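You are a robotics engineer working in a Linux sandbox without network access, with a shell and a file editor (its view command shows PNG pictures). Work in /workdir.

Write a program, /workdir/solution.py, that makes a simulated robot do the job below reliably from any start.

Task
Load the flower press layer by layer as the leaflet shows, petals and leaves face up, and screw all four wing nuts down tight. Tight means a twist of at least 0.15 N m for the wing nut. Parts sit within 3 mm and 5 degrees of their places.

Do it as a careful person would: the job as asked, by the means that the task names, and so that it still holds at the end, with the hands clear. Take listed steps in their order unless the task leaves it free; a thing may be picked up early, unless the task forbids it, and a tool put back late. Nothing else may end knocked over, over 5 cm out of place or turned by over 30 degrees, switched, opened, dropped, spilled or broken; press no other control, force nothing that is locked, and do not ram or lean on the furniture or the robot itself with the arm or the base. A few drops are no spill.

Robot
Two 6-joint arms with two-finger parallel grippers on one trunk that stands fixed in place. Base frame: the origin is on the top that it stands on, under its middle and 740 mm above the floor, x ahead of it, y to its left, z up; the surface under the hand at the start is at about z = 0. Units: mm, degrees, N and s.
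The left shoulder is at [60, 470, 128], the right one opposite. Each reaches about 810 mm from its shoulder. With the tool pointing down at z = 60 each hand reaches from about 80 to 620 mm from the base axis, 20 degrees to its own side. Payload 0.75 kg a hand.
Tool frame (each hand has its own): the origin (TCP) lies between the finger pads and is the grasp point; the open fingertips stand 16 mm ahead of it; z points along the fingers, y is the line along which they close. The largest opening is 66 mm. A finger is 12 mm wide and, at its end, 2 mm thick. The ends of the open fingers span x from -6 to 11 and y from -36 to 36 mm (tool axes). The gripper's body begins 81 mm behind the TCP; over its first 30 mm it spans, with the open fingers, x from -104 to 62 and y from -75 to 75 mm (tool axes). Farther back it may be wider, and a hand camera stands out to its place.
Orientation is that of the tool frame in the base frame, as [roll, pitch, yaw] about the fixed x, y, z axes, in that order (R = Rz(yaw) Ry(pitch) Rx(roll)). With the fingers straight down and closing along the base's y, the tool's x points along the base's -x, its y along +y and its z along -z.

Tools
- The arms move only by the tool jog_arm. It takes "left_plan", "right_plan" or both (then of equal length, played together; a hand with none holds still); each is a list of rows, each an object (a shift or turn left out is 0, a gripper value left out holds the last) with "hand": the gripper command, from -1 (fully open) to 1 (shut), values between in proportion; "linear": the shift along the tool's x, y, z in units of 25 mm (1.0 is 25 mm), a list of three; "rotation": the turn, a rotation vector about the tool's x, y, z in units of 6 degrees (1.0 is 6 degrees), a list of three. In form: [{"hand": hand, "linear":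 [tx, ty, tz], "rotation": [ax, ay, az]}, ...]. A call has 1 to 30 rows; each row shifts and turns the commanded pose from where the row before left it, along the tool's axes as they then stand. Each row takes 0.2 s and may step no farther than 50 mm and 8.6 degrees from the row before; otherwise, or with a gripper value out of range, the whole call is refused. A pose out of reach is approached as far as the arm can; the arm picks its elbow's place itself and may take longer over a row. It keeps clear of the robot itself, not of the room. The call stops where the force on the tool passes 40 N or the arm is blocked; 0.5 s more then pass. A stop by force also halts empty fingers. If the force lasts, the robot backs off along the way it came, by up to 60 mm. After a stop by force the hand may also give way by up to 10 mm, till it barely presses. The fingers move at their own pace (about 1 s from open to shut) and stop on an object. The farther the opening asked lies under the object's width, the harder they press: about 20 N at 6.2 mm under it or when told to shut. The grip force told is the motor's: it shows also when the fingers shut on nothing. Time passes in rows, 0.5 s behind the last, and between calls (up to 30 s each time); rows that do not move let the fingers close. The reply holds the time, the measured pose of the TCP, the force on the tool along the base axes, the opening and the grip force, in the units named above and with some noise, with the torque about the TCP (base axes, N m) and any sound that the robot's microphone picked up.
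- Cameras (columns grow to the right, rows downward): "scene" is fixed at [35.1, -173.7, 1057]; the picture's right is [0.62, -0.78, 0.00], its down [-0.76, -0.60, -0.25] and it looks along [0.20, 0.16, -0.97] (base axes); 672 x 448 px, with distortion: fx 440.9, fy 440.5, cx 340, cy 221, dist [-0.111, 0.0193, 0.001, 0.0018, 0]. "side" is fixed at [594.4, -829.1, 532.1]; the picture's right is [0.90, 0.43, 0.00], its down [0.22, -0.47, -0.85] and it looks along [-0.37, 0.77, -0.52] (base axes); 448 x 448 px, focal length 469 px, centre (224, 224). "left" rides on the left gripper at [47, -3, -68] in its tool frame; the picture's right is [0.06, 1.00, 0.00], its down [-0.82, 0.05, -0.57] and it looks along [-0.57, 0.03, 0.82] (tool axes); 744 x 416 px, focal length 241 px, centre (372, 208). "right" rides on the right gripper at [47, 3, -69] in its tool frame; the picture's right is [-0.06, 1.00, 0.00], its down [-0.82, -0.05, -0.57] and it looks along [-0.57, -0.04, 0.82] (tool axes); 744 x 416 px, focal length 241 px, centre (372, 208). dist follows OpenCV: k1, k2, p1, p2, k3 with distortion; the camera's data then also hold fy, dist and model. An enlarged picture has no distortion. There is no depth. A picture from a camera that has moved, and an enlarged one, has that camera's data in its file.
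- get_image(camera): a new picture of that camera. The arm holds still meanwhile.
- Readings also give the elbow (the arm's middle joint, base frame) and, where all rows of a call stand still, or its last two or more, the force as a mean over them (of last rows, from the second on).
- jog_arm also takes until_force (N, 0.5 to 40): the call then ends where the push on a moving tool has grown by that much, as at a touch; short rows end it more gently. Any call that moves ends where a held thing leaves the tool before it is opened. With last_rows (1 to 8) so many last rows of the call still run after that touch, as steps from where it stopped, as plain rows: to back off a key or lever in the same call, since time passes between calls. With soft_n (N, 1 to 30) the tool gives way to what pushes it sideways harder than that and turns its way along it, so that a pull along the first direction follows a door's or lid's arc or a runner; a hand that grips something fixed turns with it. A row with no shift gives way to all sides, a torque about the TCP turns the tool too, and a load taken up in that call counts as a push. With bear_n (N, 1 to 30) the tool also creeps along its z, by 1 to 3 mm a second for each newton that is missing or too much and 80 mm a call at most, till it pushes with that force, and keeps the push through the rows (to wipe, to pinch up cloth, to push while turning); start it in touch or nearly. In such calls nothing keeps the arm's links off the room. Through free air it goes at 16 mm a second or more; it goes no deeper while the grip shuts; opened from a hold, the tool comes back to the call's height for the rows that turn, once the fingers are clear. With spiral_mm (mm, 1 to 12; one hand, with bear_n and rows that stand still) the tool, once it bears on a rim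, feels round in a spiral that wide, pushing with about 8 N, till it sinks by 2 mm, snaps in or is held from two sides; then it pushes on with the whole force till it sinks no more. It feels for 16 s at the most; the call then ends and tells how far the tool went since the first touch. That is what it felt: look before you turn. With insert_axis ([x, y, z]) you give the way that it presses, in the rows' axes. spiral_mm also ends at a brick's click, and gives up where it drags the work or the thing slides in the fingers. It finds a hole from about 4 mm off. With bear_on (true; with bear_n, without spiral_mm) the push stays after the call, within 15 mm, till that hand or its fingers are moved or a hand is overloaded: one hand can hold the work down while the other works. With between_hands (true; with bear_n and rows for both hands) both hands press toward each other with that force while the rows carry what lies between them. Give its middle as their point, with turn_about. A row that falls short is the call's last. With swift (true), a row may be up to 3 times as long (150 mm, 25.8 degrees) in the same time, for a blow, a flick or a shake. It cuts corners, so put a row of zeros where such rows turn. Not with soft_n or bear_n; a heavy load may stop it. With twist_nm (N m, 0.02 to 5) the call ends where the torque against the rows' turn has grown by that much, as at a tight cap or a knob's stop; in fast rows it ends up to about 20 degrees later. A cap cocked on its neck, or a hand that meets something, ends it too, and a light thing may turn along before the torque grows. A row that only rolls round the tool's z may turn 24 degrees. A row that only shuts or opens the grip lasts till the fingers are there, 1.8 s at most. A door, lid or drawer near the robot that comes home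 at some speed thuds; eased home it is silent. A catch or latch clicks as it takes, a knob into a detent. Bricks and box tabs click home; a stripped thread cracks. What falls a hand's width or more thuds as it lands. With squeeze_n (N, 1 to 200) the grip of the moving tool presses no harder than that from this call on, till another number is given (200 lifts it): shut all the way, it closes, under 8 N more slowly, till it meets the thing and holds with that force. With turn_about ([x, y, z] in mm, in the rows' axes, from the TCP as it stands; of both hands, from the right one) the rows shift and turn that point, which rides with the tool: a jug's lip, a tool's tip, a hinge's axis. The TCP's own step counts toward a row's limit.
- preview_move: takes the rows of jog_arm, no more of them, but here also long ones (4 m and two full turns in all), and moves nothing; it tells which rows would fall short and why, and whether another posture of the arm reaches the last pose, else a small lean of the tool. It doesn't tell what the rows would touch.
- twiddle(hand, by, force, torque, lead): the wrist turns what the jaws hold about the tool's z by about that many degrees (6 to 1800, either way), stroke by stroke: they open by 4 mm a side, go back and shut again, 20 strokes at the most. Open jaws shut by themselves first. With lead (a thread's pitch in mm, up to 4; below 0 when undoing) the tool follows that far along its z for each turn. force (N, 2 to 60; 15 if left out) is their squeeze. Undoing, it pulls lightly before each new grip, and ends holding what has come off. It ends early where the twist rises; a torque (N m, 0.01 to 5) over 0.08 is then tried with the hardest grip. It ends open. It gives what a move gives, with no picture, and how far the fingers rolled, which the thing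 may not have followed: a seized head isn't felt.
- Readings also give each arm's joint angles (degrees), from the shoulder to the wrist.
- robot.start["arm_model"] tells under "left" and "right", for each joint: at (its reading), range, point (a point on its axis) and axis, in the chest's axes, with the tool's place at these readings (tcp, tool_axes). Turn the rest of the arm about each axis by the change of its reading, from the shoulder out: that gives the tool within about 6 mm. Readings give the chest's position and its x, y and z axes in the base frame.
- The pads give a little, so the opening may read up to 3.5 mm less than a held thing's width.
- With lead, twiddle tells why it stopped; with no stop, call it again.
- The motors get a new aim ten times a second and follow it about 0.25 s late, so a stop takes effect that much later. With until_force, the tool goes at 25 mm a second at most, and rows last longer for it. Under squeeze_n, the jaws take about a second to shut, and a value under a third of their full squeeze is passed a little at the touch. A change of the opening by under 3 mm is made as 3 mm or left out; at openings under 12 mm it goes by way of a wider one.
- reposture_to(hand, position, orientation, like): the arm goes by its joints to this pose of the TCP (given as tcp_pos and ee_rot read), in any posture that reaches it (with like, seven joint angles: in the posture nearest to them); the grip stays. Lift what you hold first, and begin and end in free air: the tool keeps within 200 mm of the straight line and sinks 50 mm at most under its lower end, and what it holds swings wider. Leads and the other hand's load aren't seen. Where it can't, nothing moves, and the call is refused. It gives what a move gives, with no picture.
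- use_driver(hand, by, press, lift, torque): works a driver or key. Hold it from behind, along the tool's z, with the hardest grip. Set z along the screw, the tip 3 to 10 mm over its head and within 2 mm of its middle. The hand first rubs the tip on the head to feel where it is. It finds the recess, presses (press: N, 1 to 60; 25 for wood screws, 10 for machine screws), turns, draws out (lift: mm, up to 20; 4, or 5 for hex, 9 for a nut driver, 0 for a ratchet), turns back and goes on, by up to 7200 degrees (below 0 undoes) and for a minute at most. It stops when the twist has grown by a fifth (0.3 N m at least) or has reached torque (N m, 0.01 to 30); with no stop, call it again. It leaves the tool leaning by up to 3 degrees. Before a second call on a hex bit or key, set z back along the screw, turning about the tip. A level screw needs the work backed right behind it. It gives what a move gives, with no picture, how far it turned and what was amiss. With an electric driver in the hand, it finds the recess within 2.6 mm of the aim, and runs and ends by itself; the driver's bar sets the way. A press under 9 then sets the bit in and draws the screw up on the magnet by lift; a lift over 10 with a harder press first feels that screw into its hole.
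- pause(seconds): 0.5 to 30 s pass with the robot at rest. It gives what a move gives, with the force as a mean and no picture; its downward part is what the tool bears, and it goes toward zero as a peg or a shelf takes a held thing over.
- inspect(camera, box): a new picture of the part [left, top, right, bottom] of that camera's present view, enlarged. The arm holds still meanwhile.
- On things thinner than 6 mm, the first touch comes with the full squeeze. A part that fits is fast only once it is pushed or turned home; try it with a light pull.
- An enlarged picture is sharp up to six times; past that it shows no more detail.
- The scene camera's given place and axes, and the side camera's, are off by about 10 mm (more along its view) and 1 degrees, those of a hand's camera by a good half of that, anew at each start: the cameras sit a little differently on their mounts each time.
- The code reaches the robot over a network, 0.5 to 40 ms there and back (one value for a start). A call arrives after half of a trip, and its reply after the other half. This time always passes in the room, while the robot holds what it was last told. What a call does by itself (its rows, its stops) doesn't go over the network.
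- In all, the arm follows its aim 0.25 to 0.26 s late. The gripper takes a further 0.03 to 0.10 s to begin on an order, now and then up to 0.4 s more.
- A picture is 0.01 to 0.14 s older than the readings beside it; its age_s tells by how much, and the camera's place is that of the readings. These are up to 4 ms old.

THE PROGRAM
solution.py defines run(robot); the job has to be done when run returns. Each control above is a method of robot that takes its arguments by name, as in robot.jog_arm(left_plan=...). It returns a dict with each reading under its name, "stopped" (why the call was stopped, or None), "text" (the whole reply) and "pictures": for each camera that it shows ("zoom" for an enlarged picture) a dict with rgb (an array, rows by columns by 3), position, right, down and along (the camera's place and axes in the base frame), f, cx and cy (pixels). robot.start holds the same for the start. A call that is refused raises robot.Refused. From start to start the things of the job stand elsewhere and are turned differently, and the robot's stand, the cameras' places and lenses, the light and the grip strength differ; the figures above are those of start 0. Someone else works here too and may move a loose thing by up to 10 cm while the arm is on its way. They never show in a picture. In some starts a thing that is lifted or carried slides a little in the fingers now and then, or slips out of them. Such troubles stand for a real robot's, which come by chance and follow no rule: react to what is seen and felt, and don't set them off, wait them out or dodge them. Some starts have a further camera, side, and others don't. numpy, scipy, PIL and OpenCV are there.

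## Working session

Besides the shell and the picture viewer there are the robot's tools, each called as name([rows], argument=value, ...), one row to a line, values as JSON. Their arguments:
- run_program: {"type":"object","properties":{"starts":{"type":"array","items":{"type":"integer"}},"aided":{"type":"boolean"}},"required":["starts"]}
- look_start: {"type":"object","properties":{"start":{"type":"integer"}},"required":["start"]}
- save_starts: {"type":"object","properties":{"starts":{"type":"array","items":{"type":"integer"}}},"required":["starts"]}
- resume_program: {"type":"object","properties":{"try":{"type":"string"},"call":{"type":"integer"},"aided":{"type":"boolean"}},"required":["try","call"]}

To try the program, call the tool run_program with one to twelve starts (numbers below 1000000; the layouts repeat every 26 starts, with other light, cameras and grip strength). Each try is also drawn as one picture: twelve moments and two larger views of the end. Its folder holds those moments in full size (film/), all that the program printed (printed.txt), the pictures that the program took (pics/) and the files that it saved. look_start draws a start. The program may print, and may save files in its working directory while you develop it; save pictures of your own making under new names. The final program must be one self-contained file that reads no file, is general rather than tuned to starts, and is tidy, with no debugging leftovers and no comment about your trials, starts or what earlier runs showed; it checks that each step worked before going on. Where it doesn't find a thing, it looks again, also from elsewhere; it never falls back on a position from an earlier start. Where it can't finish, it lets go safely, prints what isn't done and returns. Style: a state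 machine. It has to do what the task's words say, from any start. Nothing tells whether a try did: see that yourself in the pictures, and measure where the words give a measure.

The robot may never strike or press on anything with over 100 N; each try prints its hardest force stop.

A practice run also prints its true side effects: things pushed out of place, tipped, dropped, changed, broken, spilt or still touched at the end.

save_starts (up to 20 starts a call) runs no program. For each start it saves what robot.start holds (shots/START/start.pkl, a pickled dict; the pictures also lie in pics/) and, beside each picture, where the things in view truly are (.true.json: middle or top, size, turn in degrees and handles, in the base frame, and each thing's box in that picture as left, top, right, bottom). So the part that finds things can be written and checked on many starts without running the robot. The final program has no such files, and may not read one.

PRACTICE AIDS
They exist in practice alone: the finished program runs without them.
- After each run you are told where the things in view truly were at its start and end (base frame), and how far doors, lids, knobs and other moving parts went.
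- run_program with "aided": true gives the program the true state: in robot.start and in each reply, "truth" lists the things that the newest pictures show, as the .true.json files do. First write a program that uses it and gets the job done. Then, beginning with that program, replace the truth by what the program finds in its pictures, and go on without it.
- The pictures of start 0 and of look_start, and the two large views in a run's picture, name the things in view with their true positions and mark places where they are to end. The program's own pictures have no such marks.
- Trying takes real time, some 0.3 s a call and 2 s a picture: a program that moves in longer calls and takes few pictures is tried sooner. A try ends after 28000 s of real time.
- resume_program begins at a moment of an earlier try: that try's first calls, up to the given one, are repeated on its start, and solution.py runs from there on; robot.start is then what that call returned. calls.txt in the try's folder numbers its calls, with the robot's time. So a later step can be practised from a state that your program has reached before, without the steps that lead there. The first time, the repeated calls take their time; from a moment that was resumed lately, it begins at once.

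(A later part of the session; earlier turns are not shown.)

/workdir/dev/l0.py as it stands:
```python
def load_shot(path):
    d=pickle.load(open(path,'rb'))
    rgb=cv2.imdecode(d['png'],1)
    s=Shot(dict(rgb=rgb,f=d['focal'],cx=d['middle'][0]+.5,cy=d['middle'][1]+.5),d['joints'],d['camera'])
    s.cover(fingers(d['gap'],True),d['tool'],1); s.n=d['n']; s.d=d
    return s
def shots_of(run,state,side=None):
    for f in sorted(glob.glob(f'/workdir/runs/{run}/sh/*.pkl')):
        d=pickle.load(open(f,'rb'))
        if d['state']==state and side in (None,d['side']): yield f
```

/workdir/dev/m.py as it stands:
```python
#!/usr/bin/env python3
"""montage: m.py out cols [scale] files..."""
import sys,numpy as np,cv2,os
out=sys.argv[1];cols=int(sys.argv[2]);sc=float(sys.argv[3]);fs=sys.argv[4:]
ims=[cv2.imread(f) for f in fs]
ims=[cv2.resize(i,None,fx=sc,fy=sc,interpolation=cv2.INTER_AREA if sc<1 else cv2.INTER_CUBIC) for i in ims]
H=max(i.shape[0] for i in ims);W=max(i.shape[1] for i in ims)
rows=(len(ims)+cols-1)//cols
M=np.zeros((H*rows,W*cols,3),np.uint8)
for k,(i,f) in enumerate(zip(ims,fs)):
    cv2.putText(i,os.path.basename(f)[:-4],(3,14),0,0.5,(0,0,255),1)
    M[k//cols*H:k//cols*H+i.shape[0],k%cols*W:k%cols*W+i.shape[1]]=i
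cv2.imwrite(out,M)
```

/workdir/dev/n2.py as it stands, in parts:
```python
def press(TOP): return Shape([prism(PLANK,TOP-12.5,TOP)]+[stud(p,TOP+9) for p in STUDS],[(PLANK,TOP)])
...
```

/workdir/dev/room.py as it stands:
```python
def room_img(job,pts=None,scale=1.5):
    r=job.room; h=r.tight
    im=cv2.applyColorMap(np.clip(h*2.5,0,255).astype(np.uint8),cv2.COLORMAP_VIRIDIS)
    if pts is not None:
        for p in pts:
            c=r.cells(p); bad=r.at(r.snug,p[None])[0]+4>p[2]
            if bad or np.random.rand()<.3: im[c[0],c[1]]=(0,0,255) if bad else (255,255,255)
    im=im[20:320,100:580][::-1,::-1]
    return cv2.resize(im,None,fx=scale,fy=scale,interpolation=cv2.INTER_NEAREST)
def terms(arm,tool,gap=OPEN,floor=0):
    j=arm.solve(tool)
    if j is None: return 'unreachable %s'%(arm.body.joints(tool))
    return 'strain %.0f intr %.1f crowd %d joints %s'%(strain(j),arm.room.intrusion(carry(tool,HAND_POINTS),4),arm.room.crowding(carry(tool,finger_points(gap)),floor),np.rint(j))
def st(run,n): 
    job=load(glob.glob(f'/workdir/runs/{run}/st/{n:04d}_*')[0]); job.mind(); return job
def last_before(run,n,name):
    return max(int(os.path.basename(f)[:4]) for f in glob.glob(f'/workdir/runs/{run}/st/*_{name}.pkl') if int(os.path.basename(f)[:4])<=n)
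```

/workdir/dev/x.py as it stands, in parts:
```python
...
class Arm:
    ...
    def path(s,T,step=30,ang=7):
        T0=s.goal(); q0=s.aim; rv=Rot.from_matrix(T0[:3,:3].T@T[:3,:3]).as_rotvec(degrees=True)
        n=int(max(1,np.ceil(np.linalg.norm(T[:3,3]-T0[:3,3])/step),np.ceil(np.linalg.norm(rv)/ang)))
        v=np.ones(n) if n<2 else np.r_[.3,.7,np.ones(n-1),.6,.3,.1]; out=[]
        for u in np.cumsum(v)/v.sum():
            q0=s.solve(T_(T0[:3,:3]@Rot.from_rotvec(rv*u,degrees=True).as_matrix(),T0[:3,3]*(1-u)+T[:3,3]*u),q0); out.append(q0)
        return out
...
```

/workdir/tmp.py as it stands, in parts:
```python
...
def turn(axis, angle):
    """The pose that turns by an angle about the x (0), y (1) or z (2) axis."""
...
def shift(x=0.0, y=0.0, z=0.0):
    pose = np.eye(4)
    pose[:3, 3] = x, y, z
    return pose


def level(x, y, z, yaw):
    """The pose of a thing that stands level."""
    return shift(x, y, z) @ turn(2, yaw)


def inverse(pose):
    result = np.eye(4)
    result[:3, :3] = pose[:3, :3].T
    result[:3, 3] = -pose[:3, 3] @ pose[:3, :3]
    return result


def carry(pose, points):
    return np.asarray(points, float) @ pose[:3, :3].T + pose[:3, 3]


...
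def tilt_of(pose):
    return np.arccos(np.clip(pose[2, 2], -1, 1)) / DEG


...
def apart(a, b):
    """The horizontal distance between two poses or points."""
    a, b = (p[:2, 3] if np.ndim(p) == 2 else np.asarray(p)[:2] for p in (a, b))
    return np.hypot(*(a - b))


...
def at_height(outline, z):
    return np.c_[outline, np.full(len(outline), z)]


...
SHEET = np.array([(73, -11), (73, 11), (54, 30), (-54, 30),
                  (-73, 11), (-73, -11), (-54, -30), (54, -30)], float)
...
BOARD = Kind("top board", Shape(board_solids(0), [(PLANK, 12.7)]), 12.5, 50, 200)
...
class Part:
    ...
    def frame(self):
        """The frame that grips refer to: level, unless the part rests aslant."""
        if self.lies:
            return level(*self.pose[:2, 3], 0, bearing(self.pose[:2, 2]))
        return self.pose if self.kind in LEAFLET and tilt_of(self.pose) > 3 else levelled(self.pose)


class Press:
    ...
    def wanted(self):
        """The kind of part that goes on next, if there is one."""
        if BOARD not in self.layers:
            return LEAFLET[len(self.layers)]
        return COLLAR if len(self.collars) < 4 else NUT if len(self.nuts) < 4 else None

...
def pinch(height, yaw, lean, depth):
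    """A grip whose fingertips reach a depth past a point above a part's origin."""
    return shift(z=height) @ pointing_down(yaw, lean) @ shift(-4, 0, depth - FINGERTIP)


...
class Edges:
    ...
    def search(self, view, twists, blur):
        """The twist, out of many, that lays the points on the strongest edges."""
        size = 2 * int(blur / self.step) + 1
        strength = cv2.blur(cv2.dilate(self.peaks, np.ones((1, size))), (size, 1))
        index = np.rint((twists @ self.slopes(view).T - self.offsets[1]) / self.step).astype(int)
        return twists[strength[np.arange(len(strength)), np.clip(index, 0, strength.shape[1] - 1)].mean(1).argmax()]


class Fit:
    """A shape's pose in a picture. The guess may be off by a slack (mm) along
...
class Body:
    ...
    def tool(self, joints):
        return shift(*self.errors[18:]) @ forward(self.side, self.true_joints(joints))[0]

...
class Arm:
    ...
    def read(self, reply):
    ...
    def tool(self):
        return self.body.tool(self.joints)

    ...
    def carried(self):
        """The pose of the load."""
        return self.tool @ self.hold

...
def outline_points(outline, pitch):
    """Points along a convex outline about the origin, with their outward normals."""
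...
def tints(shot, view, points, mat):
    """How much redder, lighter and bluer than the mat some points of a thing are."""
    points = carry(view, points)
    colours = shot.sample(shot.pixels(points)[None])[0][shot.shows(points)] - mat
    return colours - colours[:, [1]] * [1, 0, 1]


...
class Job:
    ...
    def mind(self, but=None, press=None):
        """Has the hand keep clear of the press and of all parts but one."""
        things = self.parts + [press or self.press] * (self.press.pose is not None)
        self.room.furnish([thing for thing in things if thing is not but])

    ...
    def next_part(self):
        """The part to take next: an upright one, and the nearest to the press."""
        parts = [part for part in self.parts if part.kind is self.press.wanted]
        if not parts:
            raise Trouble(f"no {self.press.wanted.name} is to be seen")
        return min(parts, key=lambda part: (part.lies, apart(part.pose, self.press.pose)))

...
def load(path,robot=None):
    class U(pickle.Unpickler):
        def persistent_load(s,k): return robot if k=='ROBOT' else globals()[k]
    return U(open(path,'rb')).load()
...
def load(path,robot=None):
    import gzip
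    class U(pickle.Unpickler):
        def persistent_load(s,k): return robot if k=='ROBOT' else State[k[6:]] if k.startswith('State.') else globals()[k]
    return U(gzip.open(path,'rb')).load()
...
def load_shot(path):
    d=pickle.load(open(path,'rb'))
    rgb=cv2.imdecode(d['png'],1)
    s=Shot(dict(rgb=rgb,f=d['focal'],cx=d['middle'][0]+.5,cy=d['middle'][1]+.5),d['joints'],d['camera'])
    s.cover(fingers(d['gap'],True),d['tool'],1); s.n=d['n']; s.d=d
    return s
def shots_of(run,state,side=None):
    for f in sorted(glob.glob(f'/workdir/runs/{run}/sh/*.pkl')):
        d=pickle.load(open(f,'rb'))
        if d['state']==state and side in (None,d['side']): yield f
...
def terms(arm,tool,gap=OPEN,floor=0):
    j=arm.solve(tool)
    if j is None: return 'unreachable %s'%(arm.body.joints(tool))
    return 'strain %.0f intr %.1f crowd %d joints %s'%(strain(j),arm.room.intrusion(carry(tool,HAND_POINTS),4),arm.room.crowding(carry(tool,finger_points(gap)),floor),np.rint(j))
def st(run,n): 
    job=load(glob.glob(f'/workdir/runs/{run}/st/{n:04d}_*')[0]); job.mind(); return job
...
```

```bash
cd /workdir && sed -n '/^513 /,/^529 /p' runs/046_start4/log.txt | cut -c1-200;  sed -n '/^566 /,/^580 /p' runs/046_start4/log.txt | cut -c1-200; grep "check_load" runs/046_start4/trace.txt | sed -n '28,40p'; R=runs/046_start4/ov;  python3 dev/m.py v/a.jpg 2 0.8 $R/0519_card.jpg $R/0523_card.jpg runs/046_start2/ov/0422_card.jpg runs/046_start2/ov/0435_press.jpg
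```

```text
513 jog_arm 852.8 left 5 {} [252.1, 501.2, 31.8] [-8.5, -0.1, 0.0, 135.0, -0.7, 67.7, -6.3] [2.5, 0.3, 2.4] [0.0, 0.18, -0.02] 66.0 0.1
514 jog_arm 853.6 left 1 {} [251.7, 501.0, 30.4] [-8.5, 0.0, 0.0, 135.3, -0.7, 67.3, -6.3] [0.6, 1.0, 2.9] [-0.04, 0.17, -0.07] 66.0 0.1
515 jog_arm 854.3 left 1 {} [251.7, 501.0, 28.4] [-8.5, 0.4, 0.0, 135.4, -0.7, 66.9, -6.3] [1.5, 0.3, 3.6] [0.0, 0.2, 0.0] 66.0 0.1
516 jog_arm 855.0 left 1 {} [249.8, 500.7, 29.0] [-8.5, 0.4, 0.0, 135.4, -0.7, 67.4, -6.3] [0.5, 0.1, -2.2] [0.1, -0.17, -0.03] 66.0 0.1
517 jog_arm 857.0 left 1 {'squeeze_n': 5} [249.2, 499.9, 29.3] [-8.3, 0.4, 0.0, 135.4, -0.7, 67.6, -6.0] [1.0, 0.2, -0.1] [0.03, -0.08, -0.03] 59.5 6.8
518 jog_arm 858.6 left 5 {} [246.2, 499.9, 45.7] [-8.4, -2.1, 0.0, 134.5, -0.7, 71.8, -6.1] [0.0, -0.4, -5.8] [0.1, -0.24, 0.01] 59.5 6.4
519 get_image 858.6 left 0 {}      
520 jog_arm 860.1 left 4 {} [246.7, 499.9, 84.2] [-8.4, -7.5, 0.0, 131.2, -0.7, 80.1, -6.2] [0.0, 0.3, -5.0] [0.03, -0.21, -0.05] 59.5 5.6
521 jog_arm 865.0 left 22 {} [353.7, 323.9, 93.2] [31.7, 3.9, 0.0, 112.6, -9.2, 70.1, -62.3] [-5.6, 4.4, -0.5] [-0.1, 0.04, 0.02] 59.5 5.4
522 jog_arm 870.3 left 24 {} [256.9, 46.1, 110.2] [71.5, 16.4, 0.0, 93.1, -17.7, 59.8, -118.4] [-3.3, 8.4, -0.5] [0.0, 0.11, 0.1] 59.5 4.8
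523 get_image 870.3 left 0 {}      
524 inspect 870.3 left 0 {}      
525 jog_arm 871.9 left 4 {} [257.3, 46.3, 140.1] [71.5, 15.4, 0.0, 88.4, -16.8, 66.3, -121.4] [1.4, -2.1, -6.1] [-0.15, -0.12, -0.08] 59.5 4.6
526 jog_arm 873.8 left 6 {} [225.6, -49.9, 138.7] [78.3, 32.1, 0.0, 62.4, -17.0, 75.9, -117.4] [-1.7, 12.2, -2.1] [-0.2, -0.02, -0.07] 59.5 5.9
527 jog_arm 875.3 left 5 {} [225.2, -51.6, 115.4] [78.3, 32.7, 0.0, 65.8, -17.3, 71.6, -116.0] [-0.4, -1.0, 3.5] [0.18, 0.11, 0.07] 59.5 5.1
528 get_image 875.3 left 0 {}      
529 jog_arm 877.6 left 4 {} [226.1, -50.4, 140.1] [78.3, 32.7, 0.0, 61.0, -17.1, 77.4, -117.8] [-1.9, 7.1, -4.1] [-0.17, -0.12, -0.01] 59.5 5.4
566 jog_arm 959.7 left 6 {} [255.8, 500.0, 30.7] [-8.2, 0.5, 0.0, 134.5, -0.5, 67.5, -5.7] [1.1, 0.3, 3.3] [-0.06, 0.18, 0.06] 66.0 0.1
567 jog_arm 960.5 left 1 {} [255.9, 500.1, 30.0] [-8.2, 0.7, 0.0, 134.5, -0.5, 67.2, -5.7] [1.1, 0.7, 3.8] [-0.02, 0.18, 0.01] 66.0 0.0
568 jog_arm 961.2 left 1 {} [256.1, 500.1, 28.9] [-8.2, 0.9, 0.0, 134.5, -0.5, 67.0, -5.7] [1.1, 0.5, 3.1] [-0.05, 0.18, 0.09] 66.0 0.2
569 jog_arm 961.9 left 1 {} [255.1, 499.9, 29.1] [-8.2, 0.9, 0.0, 134.6, -0.5, 67.3, -5.7] [2.7, -0.5, -0.9] [-0.01, -0.24, 0.09] 66.0 0.0
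570 jog_arm 963.5 left 1 {'squeeze_n': 5} [254.0, 499.8, 29.6] [-8.1, 0.9, 0.0, 134.6, -0.6, 67.6, -5.5] [1.9, 0.4, -0.2] [0.05, -0.08, -0.02] 59.5 7.0
571 jog_arm 965.0 left 5 {} [249.7, 499.5, 45.7] [-8.2, -1.6, 0.0, 133.8, -0.6, 71.9, -5.7] [0.8, -0.4, -6.2] [0.06, -0.17, -0.05] 59.5 6.5
572 get_image 965.0 left 0 {}      
573 jog_arm 966.5 left 4 {} [251.3, 499.8, 83.7] [-8.2, -6.5, 0.0, 130.2, -0.6, 80.3, -5.7] [0.3, -0.1, -6.1] [0.08, -0.17, -0.03] 59.5 6.6
574 jog_arm 971.7 left 22 {} [355.1, 321.2, 93.0] [31.9, 4.2, 0.0, 112.2, -9.0, 70.0, -61.9] [-4.6, 2.5, -0.6] [0.03, 0.16, 0.08] 59.5 6.4
575 jog_arm 977.0 left 24 {} [256.6, 46.5, 111.7] [71.6, 16.1, 0.0, 93.2, -17.7, 59.8, -118.3] [-3.2, 8.1, -0.9] [-0.08, 0.03, -0.03] 59.5 6.3
576 get_image 977.0 left 0 {}      
577 inspect 977.0 left 0 {}      
578 jog_arm 979.3 left 8 {} [225.4, -49.9, 111.6] [78.4, 32.7, 0.0, 66.6, -17.7, 71.3, -115.6] [-2.5, 12.7, -1.9] [-0.19, -0.12, -0.09] 59.5 6.3
579 get_image 979.3 left 0 {}      
580 jog_arm 981.7 left 9 {} [226.1, -50.6, 99.0] [78.4, 33.8, 0.0, 67.1, -18.0, 70.3, -115.4] [-0.2, -0.9, 2.1] [0.1, 0.11, 0.07] 59.5 6.4
    [429] check_load card s=0.97 n=348 (261.9 38.2 99.0 y161.1 t0.9) 
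    [432] check_load card s=0.87 n=348 (228.9 -56.4 99.8 y160.5 t0.7) 
    [437] check_load card s=0.88 n=349 (232.9 -57.7 82.2 y160.1 t0.2) 
    [439] check_load card s=0.98 n=345 (232.9 -58.0 65.4 y160.0 t0.2) 
    [460] check_load white_blotter s=0.98 n=332 (430.3 242.9 22.9 y-176.5 t1.0) 
    [464] check_load white_blotter s=0.98 n=333 (266.3 36.1 101.8 y160.8 t0.9) 
    [467] check_load white_blotter s=0.97 n=334 (232.7 -57.7 100.2 y160.6 t1.5) 
    [471] check_load white_blotter s=0.93 n=334 (232.4 -58.0 85.0 y160.6 t0.4) 
    [473] check_load white_blotter s=0.97 n=335 (231.1 -58.0 63.8 y160.2 t0.7) 
    [519] check_load card s=0.81 n=349 (243.8 502.6 31.3 y0.6 t0.4) 
    [523] check_load card s=0.98 n=375 (260.1 36.9 98.7 y161.3 t10.1) 
    [528] check_load card s=0.73 n=376 (226.8 -59.9 103.6 y160.6 t10.1) 
    [572] check_load card s=0.97 n=342 (245.9 502.1 31.1 y0.8 t1.3) 
```

View /workdir/v/a.jpg

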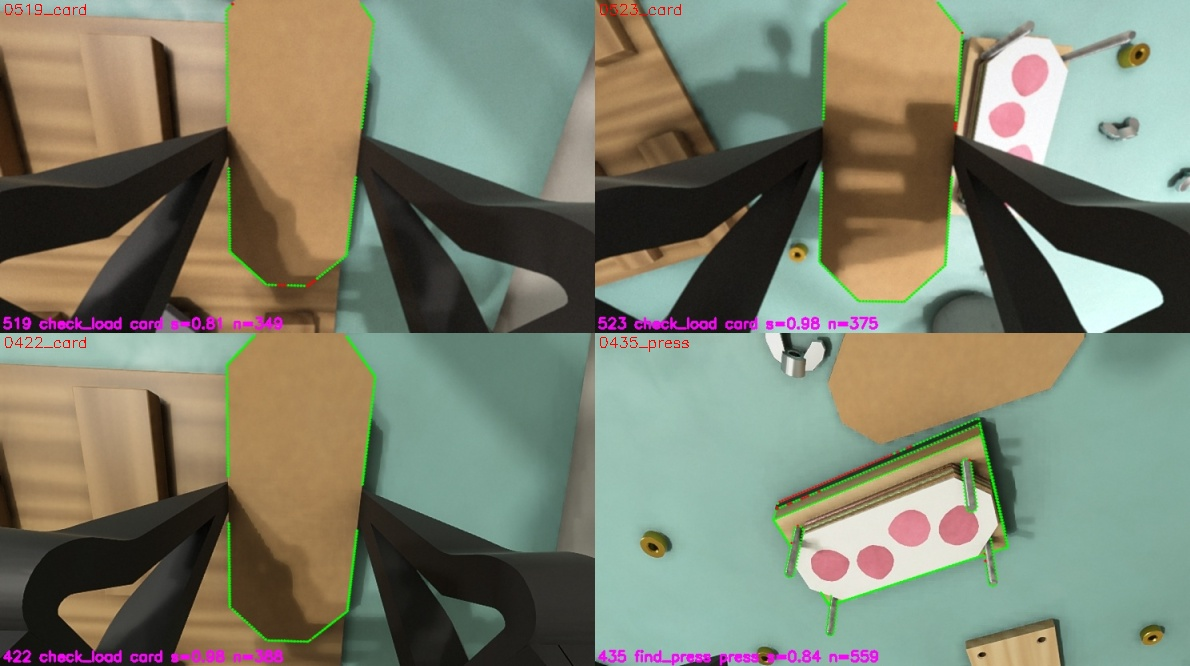

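```bash
cd /workdir && cat > dev/t1.py <<'E'
job=st('046_start0',392); p=job.next_part(); job.mind(p); arm=job.left
for flip in (0,180):
  for lean in (-34,-22,-10,0,22):
    for along in (0,):
      g=p.frame@turn(2,flip)@shift(along)@pinch(1.5,0,lean,3.5)
      print(flip,lean,'|',terms(arm,g),'|',terms(arm,shift(z=16)@g),'|',terms(arm,shift(z=58)@g))
for run in ('046_start0','046_start2','046_start5','046_start3','046_start4','046_start7'):
    f=[f for f in shots_of(run,'SIGHT_PRESS')][-1]; d=pickle.load(open(f,'rb'))
    T=d['truth']; b=[t for t in T if 'base' in t['name']][0]
    B=level(*b['centre'][:2],0,b['turn'] if 'turn' in b else b['yaw'])
    print(run,b['centre'],[np.round(carry(inverse(B),t['centre'])[:2],1).tolist() for t in T if t is not b and apart(np.array(t['centre']),B)<10])
E
cat solution.py dev/l0.py dev/room.py dev/t1.py > tmp.py && python3 tmp.py 2>&1 | tail -22
```

```text
0 -34 | strain 0 intr 0.0 crowd 97 joints [ 32.  -2. 144.  28.  68.  26.] | strain 0 intr 0.0 crowd 0 joints [ 32.  -5. 143.  28.  72.  28.] | strain 0 intr 0.0 crowd 0 joints [ 32. -12. 139.  27.  81.  32.]
0 -22 | strain 2 intr 0.0 crowd 82 joints [ 39. -11. 148.  24.  61.  36.] | strain 0 intr 0.0 crowd 0 joints [ 39. -14. 146.  23.  65.  38.] | unreachable [ 38.74 -20.51 141.83  21.51  75.43  41.35]
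0 -10 | strain 8 intr 0.0 crowd 70 joints [ 49. -18. 151.  15.  54.  52.] | unreachable [ 48.95 -21.48 149.39  14.65  58.83  52.68] | unreachable [ 48.95 -27.69 144.27  13.65  69.98  54.84]
0 0 | unreachable [ 60.02 -22.79 153.38   4.42  50.53  69.77] | unreachable [ 60.02 -25.85 151.6    4.42  55.36  69.77] | unreachable [ 60.02 -31.9  146.13   4.42  66.89  69.77]
0 22 | unreachable [ 88.71 -21.58 156.17 -23.72  53.62 117.48] | unreachable [ 88.71 -25.11 154.51 -21.99  58.23 114.54] | unreachable [ 88.71 -32.16 149.27 -19.2   69.37 108.66]
180 -34 | strain 10 intr 63.6 crowd 110 joints [104. -13. 156. -33.  60. -40.] | strain 10 intr 47.6 crowd 0 joints [104. -17. 155. -31.  64. -43.] | unreachable [104.33 -25.19 150.33 -27.83  74.49 -50.93]
180 -22 | unreachable [ 91.38 -20.57 156.23 -23.5   53.54 -59.79] | unreachable [ 91.38 -24.17 154.61 -21.77  58.19 -62.72] | unreachable [ 91.38 -31.43 149.48 -18.99  69.44 -68.6 ]
180 -10 | unreachable [ 75.8  -24.2  155.39  -9.04  50.   -85.43] | unreachable [ 75.8  -27.43 153.59  -8.1   54.9  -86.89] | unreachable [ 75.8  -33.78 148.06  -6.63  66.52 -89.72]
180 0 | unreachable [  62.68  -23.39  153.81    4.42   50.69 -107.56] | unreachable [  62.68  -26.46  152.02    4.42   55.56 -107.56] | unreachable [  62.68  -32.53  146.5     4.42   67.14 -107.56]
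180 22 | strain 2 intr 0.0 crowd 72 joints [  40.  -12.  148.   24.   61. -142.] | strain 1 intr 0.0 crowd 0 joints [  40.  -15.  147.   23.   65. -141.] | unreachable [  40.34  -21.92  142.28   21.88   75.94 -137.  ]
046_start0 [260.0, -65.0, 37.0] [[0.3, 2.2], [0.3, 2.2], [0.3, 2.2], [0.3, 2.2], [-0.7, 1.9], [0.3, 2.2]]
046_start2 [215.0, -67.0, 37.0] [[-0.5, -2.8], [-0.5, -2.8], [0.3, -2.2], [-0.5, -2.8], [-1.1, -1.9], [0.6, -0.8]]
046_start5 [267.0, -57.0, 37.0] [[-1.0, 1.7], [-0.1, 2.2], [-0.1, 2.2], [-0.9, -0.5], [-1.0, 1.7], [-0.1, 2.2], [-0.1, 2.2], [0.0, 0.0], [0.4, 1.4]]
046_start3 [233.0, -63.0, 37.0] [[-1.0, -2.0], [-0.8, -0.6], [0.6, -0.8], [-0.2, -1.4], [0.6, -0.8], [-0.6, 0.8], [-0.2, -1.4], [-0.2, -1.4], [-0.6, 0.8]]
046_start4 [232.0, -56.0, 37.0] [[-0.6, -1.3], [-0.3, -2.2], [-0.3, -2.2], [-0.3, -2.2], [-0.9, -0.3], [1.3, -0.6], [-0.6, -1.3], [-0.6, -1.3], [0.0, 0.0]]
046_start7 [193.0, -61.0, 37.0] [[0.3, 1.4], [0.3, 1.4], [0.8, 0.6], [0.3, 1.4], [0.3, 1.4], [0.3, 1.4], [1.4, -0.3], [1.4, -0.3], [0.0, -0.0]]
```

```bash
cd /workdir && for s in 0 2; do grep "sight_press\|sight press" runs/046_start$s/trace.txt | head -14 | cut -c1-120; done; R=runs/046_start2/ov; ls $R | grep -A1 "_white\|_card" | tail -30 | tr '\n' ' '
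```

```text
    [57] sight press s=0.93 n=207 (292.7 -97.6 0.7 y-4.5 t0.2) 
    [62] sight press s=0.96 n=184 (292.7 -97.9 0.3 y-4.4 t0.3) 
    [63] sight press s=0.92 n=184 (292.8 -97.9 0.4 y-4.4 t0.3) 
    [141] sight_press card s=0.43 n=426 (256.7 -67.8 23.6 y-18.8 t0.2) 
    [142] sight press s=0.95 n=491 (257.8 -64.2 0.2 y-19.7 t0.0) 
    [176] sight_press card s=0.96 n=449 (258.9 -62.4 22.7 y-20.2 t0.3) 
    [177] sight press s=0.93 n=476 (257.8 -64.1 0.1 y-19.7 t0.0) 
    [234] sight_press pink_blotter s=0.99 n=457 (258.7 -62.3 26.1 y-19.9 t0.2) 
    [235] sight press s=0.93 n=427 (257.8 -64.3 0.2 y-19.7 t0.1) 
    [274] sight_press card s=0.99 n=460 (258.9 -62.4 27.9 y-19.8 t0.1) 
    [275] sight press s=0.91 n=417 (257.9 -64.3 0.3 y-19.7 t0.0) 
    [312] sight_press green_blotter s=0.99 n=459 (258.2 -63.5 30.9 y-19.9 t0.3) 
    [313] sight press s=0.92 n=411 (257.7 -64.3 0.1 y-19.7 t0.1) 
    [354] sight_press card s=0.98 n=470 (258.0 -62.0 32.6 y-18.9 t0.4) 
    [117] sight press s=0.94 n=520 (302.6 71.7 -0.0 y11.2 t0.1) 
    [119] sight press s=0.97 n=471 (302.7 72.4 0.6 y11.3 t0.3) 
    [120] sight press s=0.97 n=468 (302.7 72.4 0.6 y11.3 t0.3) 
    [170] sight press s=0.93 n=193 (169.6 -40.6 0.4 y82.9 t0.2) 
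    [173] sight press s=0.92 n=180 (169.5 -40.9 1.1 y83.0 t0.4) 
    [174] sight press s=0.98 n=179 (169.5 -40.8 1.2 y83.0 t0.3) 
    [192] sight_press card s=0.30 n=417 (210.9 -64.4 23.9 y56.2 t0.1) 
    [193] sight press s=0.96 n=495 (213.8 -66.0 -0.1 y55.8 t0.2) 
    [222] sight_press card s=0.92 n=423 (211.8 -64.9 22.8 y56.2 t0.5) 
    [223] sight press s=0.96 n=487 (213.8 -66.0 -0.1 y55.8 t0.2) 
    [259] sight_press pink_blotter s=0.99 n=426 (214.1 -64.6 26.0 y56.7 t0.2) 
    [260] sight press s=0.91 n=443 (213.9 -65.8 -0.0 y55.8 t0.2) 
    [295] sight_press card s=0.95 n=425 (211.5 -65.1 27.8 y56.1 t0.6) 
    [296] sight press s=0.91 n=434 (213.4 -66.0 -0.1 y55.8 t0.1) 
-- 0460_card.jpg 0462_card.jpg 0464_card.jpg 0466_card.jpg 0468_card.jpg 0470_card.jpg 0472_card.jpg 0474_card.jpg 0475_press.jpg -- 0483_card.jpg 0485_card.jpg 0487_card.jpg 0489_card.jpg 0491_card.jpg 0493_card.jpg 0495_card.jpg 0497_card.jpg 0498_press.jpg -- 0506_card.jpg 0508_card.jpg 0510_card.jpg 0512_card.jpg 0514_card.jpg 0516_card.jpg 0518_card.jpg 0520_card.jpg 0521_press.jpg 
```

```bash
cd /workdir && cat > dev/t1.py <<'E'
import re
for run in ('046_start0','046_start2','046_start5','046_start3','046_start4','046_start7'):
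    tr=open(f'/workdir/runs/{run}/trace.txt').read().split('\n')
    for f in sorted(glob.glob(f'/workdir/runs/{run}/st/*_SIGHT_PRESS.pkl'))[1:]:
        job=load(f); arm=job.arm; n=int(os.path.basename(f)[:4])
        if arm.hold is None or apart(arm.tool,job.press.pose)>30: continue
        c=inverse(job.press.pose)@arm.carried
        i=[k for k,l in enumerate(tr) if l.startswith(f'[{n} ') and 'SIGHT_PRESS' in l][0]
        def rel(l):
            m=re.search(r'\(([-\d.]+) ([-\d.]+) ([-\d.]+)',l); return carry(inverse(job.press.pose),[float(x) for x in m.groups()])
        cl=[l for l in tr[i-6:i] if 'check_load' in l]
        print(run,job.press.wanted.name[:6].ljust(6),'lined',rel(cl[-2]),'threaded',rel(cl[-1]),'release',c[:3,3],'over',round(c[2,3]-job.press.top,1),'t%.1f'%tilt_of(c),'final',rel(tr[i+1]))
E
cat solution.py dev/l0.py dev/room.py dev/t1.py > tmp.py && python3 tmp.py 2>&1 | tail -52
```

```text
046_start0 card   lined [ 0.22  0.01 82.19] threaded [-0.51 -0.04 61.89] release [ 0.07  0.98 26.6 ] over 4.4 t0.2 final [ 0.46  2.01 22.49]
046_start0 pink b lined [ 0.62  0.14 81.06] threaded [ 0.48  0.52 62.66] release [-0.39  0.35 30.27] over 5.2 t0.2 final [ 0.26  2.03 25.96]
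046_start0 card   lined [ 0.3   0.26 81.63] threaded [-0.08  0.13 61.13] release [ 0.85  0.3  30.66] over 3.8 t0.2 final [ 0.61  2.07 27.73]
046_start0 green  lined [ 0.22  0.23 81.23] threaded [ 0.26 -0.18 64.93] release [-0.72 -1.06 34.54] over 4.8 t0.1 final [ 0.01  0.8  30.63]
046_start0 card   lined [ 0.37  0.09 81.57] threaded [-0.2   0.2  61.17] release [-1.57  1.28 35.82] over 4.2 t0.3 final [-0.4   2.25 32.47]
046_start0 white  lined [ 0.04  0.24 81.12] threaded [ 0.2   0.4  65.02] release [ 1.41  1.32 40.8 ] over 6.3 t0.3 final [ 0.89  1.72 35.82]
046_start2 card   lined [-0.48 -0.34 83.74] threaded [-0.16  0.6  61.84] release [-0.42  0.   27.01] over 4.8 t0.2 final [-0.04  2.38 22.94]
046_start2 pink b lined [ 0.04 -0.43 81.86] threaded [ 0.54 -0.45 63.06] release [ 1.58 -0.34 26.37] over 1.3 t0.3 final [ 1.47  0.66 26.06]
046_start2 card   lined [-0.03 -0.07 81.74] threaded [-0.28  0.12 61.64] release [ 0.15 -0.68 31.51] over 4.6 t0.2 final [-0.55  2.48 27.84]
046_start2 green  lined [-0.54  0.02 82.08] threaded [-0.01  0.14 63.08] release [ 0.98 -0.73 32.39] over 2.6 t0.4 final [ 0.86  1.7  30.98]
046_start2 card   lined [-0.31  0.01 81.4 ] threaded [ 0.39 -0.48 64.1 ] release [ 0.56 -0.67 32.97] over 1.4 t0.3 final [ 0.49  1.16 32.7 ]
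046_start2 white  lined [-0.04  0.18 80.59] threaded [-0.57  0.06 63.79] release [ 0.28 -0.17 41.34] over 6.9 t0.1 final [-0.33  0.59 35.79]
046_start5 card   lined [-0.25 -0.   80.64] threaded [-1.06  0.57 62.64] release [-0.52 -0.31 26.81] over 4.6 t0.3 final [-0.38  1.78 22.44]
046_start5 pink b lined [ 0.15 -0.53 82.29] threaded [ 0.83 -1.29 63.29] release [ 0.21 -1.91 30.8 ] over 5.7 t0.0 final [ 0.42 -0.6  25.89]
046_start5 card   lined [-0.04  0.17 80.57] threaded [-0.54 -0.36 62.07] release [ 0.17  0.49 29.89] over 3.0 t0.5 final [ 0.56  1.92 28.17]
046_start5 green  lined [ 0.5   0.31 81.88] threaded [-0.65 -0.49 63.78] release [-0.49 -1.72 35.24] over 5.5 t0.3 final [-0.57 -1.6  30.38]
046_start5 card   lined [ 0.12 -0.37 80.42] threaded [-1.12 -0.64 64.92] release [-0.55  1.24 36.17] over 4.6 t0.4 final [-1.04  1.38 32.62]
046_start5 white  lined [-0.47 -0.67 82.07] threaded [-1.01  0.64 62.77] release [ 0.54  0.62 39.35] over 4.9 t0.1 final [-0.03  1.34 35.27]
046_start5 card   lined [ 0.33 -0.25 80.4 ] threaded [-0.04  0.57 64.  ] release [ 0.02  0.9  40.79] over 4.5 t0.3 final [-0.03  2.32 37.3 ]
046_start5 pad    lined [-0.12  0.3  81.38] threaded [ 0.07 -0.99 64.18] release [-0.33 -2.47 42.62] over 3.5 t0.3 final [ 0.98 -0.56 39.68]
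046_start5 top bo lined [ 0.51 -0.37 79.99] threaded [ 0.21  0.72 65.89] release [ 0.58  0.86 44.62] over 0.6 t0.5 final [ 0.17  0.59 44.09]
046_start3 card   lined [-0.17 -0.28 80.52] threaded [-0.58 -0.74 64.22] release [ 0.28 -0.79 27.79] over 5.6 t0.3 final [-0.5  -1.95 21.92]
046_start3 pink b lined [-0.14  0.43 82.13] threaded [ 0.53  0.71 63.63] release [-0.87 -0.54 31.76] over 6.7 t0.3 final [-0.21 -1.56 25.83]
046_start3 card   lined [-0.38  0.33 82.14] threaded [ 0.56  0.44 62.14] release [ 0.02  0.22 30.69] over 3.8 t0.2 final [ 0.69 -1.   27.44]
046_start3 green  lined [ 0.12 -0.59 81.56] threaded [ 0.18 -0.03 63.06] release [-0.22  0.14 34.26] over 4.5 t0.2 final [-0.55 -2.15 30.56]
046_start3 card   lined [ 0.26 -0.08 81.85] threaded [-1.35  0.17 62.75] release [-0.61  0.54 35.8 ] over 4.2 t0.3 final [-0.77 -1.67 32.15]
046_start3 white  lined [ 0.39 -0.07 82.67] threaded [-0.41 -0.19 62.57] release [-1.28  0.32 40.84] over 6.4 t0.2 final [-0.15 -1.78 35.87]
046_start3 card   lined [-0.32  0.02 81.94] threaded [-1.02 -1.19 63.94] release [-0.95 -1.14 41.31] over 5.0 t0.3 final [-0.84 -1.56 36.54]
046_start3 pad    lined [-0.15  0.39 82.9 ] threaded [-1.77 -0.14 63.8 ] release [-0.75 -0.59 44.31] over 5.2 t0.3 final [-0.35 -2.08 39.1 ]
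046_start3 top bo lined [ 0.69 -0.42 80.55] threaded [-0.64  0.44 64.15] release [-0.09  0.2  43.8 ] over -0.2 t0.2 final [-0.36  0.41 44.55]
046_start4 card   lined [-0.48  0.21 82.01] threaded [-0.37 -0.39 64.41] release [-1.43  1.14 26.53] over 4.3 t0.2 final [-0.74 -0.84 22.11]
046_start4 pink b lined [-0.29 -0.08 80.76] threaded [ 0.32 -0.6  63.36] release [ 0.51  0.3  32.18] over 7.1 t0.1 final [ 0.03 -1.87 25.86]
046_start4 card   lined [-0.06 -0.43 81.55] threaded [ 0.49  0.72 63.95] release [ 1.28  0.68 31.5 ] over 4.6 t0.3 final [ 0.62 -1.14 27.35]
046_start4 green  lined [-0.07  0.35 81.54] threaded [ 0.13 -0.22 63.44] release [ 0.72 -0.66 35.73] over 6.0 t0.3 final [ 0.14 -2.02 30.64]
046_start4 card   lined [-0.6  -0.18 80.75] threaded [-0.7   0.1  63.95] release [ 0.01  0.22 35.94] over 4.3 t0.2 final [-0.52 -0.68 32.75]
046_start4 white  lined [-0.23  0.38 83.37] threaded [ 0.99  0.82 62.17] release [ 1.58  0.54 39.68] over 5.2 t0.3 final [ 1.34 -0.75 35.27]
046_start4 card   lined [-0.42  0.32 81.36] threaded [-0.28 -0.38 65.06] release [-0.69 -0.51 41.69] over 5.4 t0.2 final [-0.84 -0.89 36.56]
046_start4 pad    lined [-0.08  0.13 81.96] threaded [ 0.29  0.27 63.16] release [ 0.04 -0.35 43.32] over 4.2 t0.1 final [-0.59 -1.43 39.26]
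046_start4 top bo lined [ 0.07 -0.18 79.52] threaded [ 0.44 -1.22 65.62] release [ 0.33 -0.86 44.27] over 0.3 t0.2 final [ 0.18 -0.78 43.62]
046_start7 card   lined [-0.15 -0.36 81.01] threaded [ 0.52 -0.63 63.61] release [ 0.19 -1.65 28.03] over 5.8 t0.4 final [ 0.39  1.33 22.51]
046_start7 pink b lined [ 0.16 -0.17 82.22] threaded [-0.74  0.79 64.02] release [ 0.37 -1.08 29.94] over 4.9 t0.1 final [ 0.17  0.69 26.12]
046_start7 card   lined [-0.29  0.01 81.55] threaded [-0.01 -0.04 63.55] release [ 0.71 -0.78 31.55] over 4.7 t0.1 final [ 1.34  0.64 27.65]
046_start7 green  lined [ 0.42  0.27 82.42] threaded [-0.73 -0.53 62.82] release [-0.4  -0.25 36.35] over 6.6 t0.5 final [-0.17  0.95 30.82]
046_start7 card   lined [ 0.11  0.21 81.24] threaded [ 0.61  0.19 62.94] release [ 1.15  0.61 34.38] over 2.8 t0.5 final [ 0.87  1.22 32.54]
046_start7 white  lined [-0.42  0.05 81.1 ] threaded [-0.56  0.44 64.2 ] release [-0.12  0.85 41.05] over 6.6 t0.1 final [ 0.03  1.69 35.7 ]
046_start7 card   lined [-0.15  0.04 81.3 ] threaded [ 0.6  -0.54 63.2 ] release [ 0.84  0.18 39.11] over 2.8 t0.6 final [ 0.9   0.27 37.6 ]
046_start7 pad    lined [-0.42  0.26 81.82] threaded [-0.06  0.26 63.12] release [ 0.61 -0.51 41.65] over 2.5 t0.1 final [ 0.6   0.36 39.12]
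046_start7 top bo lined [-0.03  0.52 82.15] threaded [-0.13  0.32 63.15] release [ 0.25  0.37 43.19] over -0.8 t0.3 final [ 0.65 -0.11 44.15]
```

```bash
cd /workdir && cat > dev/t1.py <<'E'
import re
for run in ('046_start0','046_start2','046_start5','046_start3','046_start4','046_start7','045_start1','045_start2','045_start3'):
    tr=open(f'/workdir/runs/{run}/trace.txt').read().split('\n'); o=[]; tn=[]
    for f in sorted(glob.glob(f'/workdir/runs/{run}/st/*_SIGHT_PRESS.pkl'))[1:]:
        job=load(f); arm=job.arm; n=int(os.path.basename(f)[:4])
        if arm.hold is None or apart(arm.tool,job.press.pose)>30 or job.press.wanted is BOARD: continue
        i=[k for k,l in enumerate(tr) if l.startswith(f'[{n} ') and 'SIGHT_PRESS' in l][0]
        m=re.search(r'\[(\d+)\].*\(([-\d.]+) ([-\d.]+) ([-\d.]+) y([-\d.]+)',tr[i+1]); p=np.array([float(x) for x in m.groups()[1:4]])
        o.append((p-arm.carried[:3,3])@arm.tool[:3,1])
        s=load_shot(f'/workdir/runs/{run}/sh/{int(m.group(1)):04d}.pkl'); k=job.press.wanted
        fit=Fit(s,k.shape,level(*p,float(m.group(5))),1,0,(2,1.5,1,2))
        b=np.median(tints(s,fit.view,at_height(outline_points(SHEET*.88,5)[0],3),job.mat[arm]),axis=0)
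        tn.append(f'{k.name[:3]}{np.round(b,2)}'.replace('  ',' '))
    print(run,np.array(o),np.mean(o).round(2)); print('    ',*tn)
E
cat solution.py dev/l0.py dev/room.py dev/t1.py > tmp.py && python3 tmp.py 2>&1 | tail -52
```

```text
046_start0 [-1.04 -1.69 -1.81 -1.87 -0.98 -0.41] -1.3
     car[ 0.49 -0.19 -0.31] pin[0.49 0.21 0.08] car[ 0.49 -0.12 -0.31] gre[ 0.13 0.23 -0.18] car[ 0.49 -0.19 -0.31] whi[0.27 0.26 0.02]
046_start2 [2.34 1.   3.15 2.42 1.82 0.76] 1.91
     car[ 0.45 -0.08 -0.3 ] pin[0.38 0.12 0.06] car[ 0.44 -0.13 -0.3 ] gre[ 0.14 0.27 -0.15] car[ 0.45 -0.08 -0.3 ] whi[0.24 0.32 0.02]
046_start5 [-2.09 -1.31 -1.41 -0.1  -0.14 -0.7  -1.41 -1.93] -1.14
     car[ 0.43 -0.07 -0.31] pin[0.37 0.19 0.07] car[ 0.45 -0.17 -0.31] gre[ 0.12 0.22 -0.17] car[ 0.45 -0.13 -0.31] whi[0.23 0.27 0.04] car[ 0.45 -0.24 -0.31] pad[ 0.23 -0.48 0.05]
046_start3 [-1.25 -0.87 -1.24 -2.28 -2.26 -2.01 -0.43 -1.36] -1.46
     car[ 0.47 -0.09 -0.31] pin[0.43 0.22 0.08] car[ 0.47 -0.04 -0.31] gre[ 0.14 0.32 -0.16] car[ 0.47 -0.11 -0.31] whi[0.26 0.4 0.04] car[ 0.47 -0.03 -0.31] pad[ 0.25 -0.29 0.06]
046_start4 [-1.93 -1.99 -1.8  -1.21 -0.86 -1.19 -0.25 -1.  ] -1.28
     car[ 0.43 -0.21 -0.31] pin[0.41 0.08 0.07] car[ 0.43 -0.34 -0.31] gre[ 0.09 0.17 -0.19] car[ 0.43 -0.25 -0.31] whi[0.21 0.29 0.01] car[ 0.46 -0.29 -0.31] pad[ 0.23 -0.41 0.05]
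046_start7 [2.95 1.74 1.4  0.97 0.58 0.93 0.08 0.87] 1.19
     car[ 0.46 -0.02 -0.29] pin[0.41 0.09 0.07] car[ 0.46 -0.09 -0.3 ] gre[ 0.15 0.29 -0.15] car[ 0.46 -0.01 -0.29] whi[0.25 0.26 0.01] car[ 0.46 -0.11 -0.3 ] pad[ 0.24 -0.27 0.05]
045_start1 [-1.09 -0.88 -0.41 -1.33 -0.27 -1.5  -1.86 -0.58] -0.99
     car[ 0.49 -0.15 -0.3 ] pin[0.48 0.25 0.07] car[ 0.48 -0.14 -0.3 ] gre[ 0.14 0.4 -0.19] car[ 0.48 -0.11 -0.31] whi[ 0.28 0.45 -0. ] car[ 0.49 -0.14 -0.31] pad[ 0.25 -0.27 0.05]
045_start2 [ 1.08  0.47  0.99 -0.22 -0.19  0.1   0.47 -0.4 ] 0.29
     car[ 0.45 -0.02 -0.3 ] pin[0.38 0.19 0.06] car[ 0.45 0.01 -0.29] gre[ 0.15 0.3 -0.14] car[ 0.45 -0.11 -0.3 ] whi[0.25 0.3 0.02] car[ 0.45 -0.04 -0.3 ] pad[ 0.23 -0.25 0.05]
045_start3 [-1.67 -1.91 -2.59 -2.32 -0.57 -0.58 -2.05 -1.02] -1.59
     car[ 0.47 -0.01 -0.31] pin[0.43 0.19 0.08] car[ 0.47 0.01 -0.31] gre[ 0.14 0.44 -0.16] car[ 0.47 0.02 -0.32] whi[0.26 0.45 0.03] car[ 0.47 0.07 -0.31] pad[ 0.25 -0.22 0.05]
```

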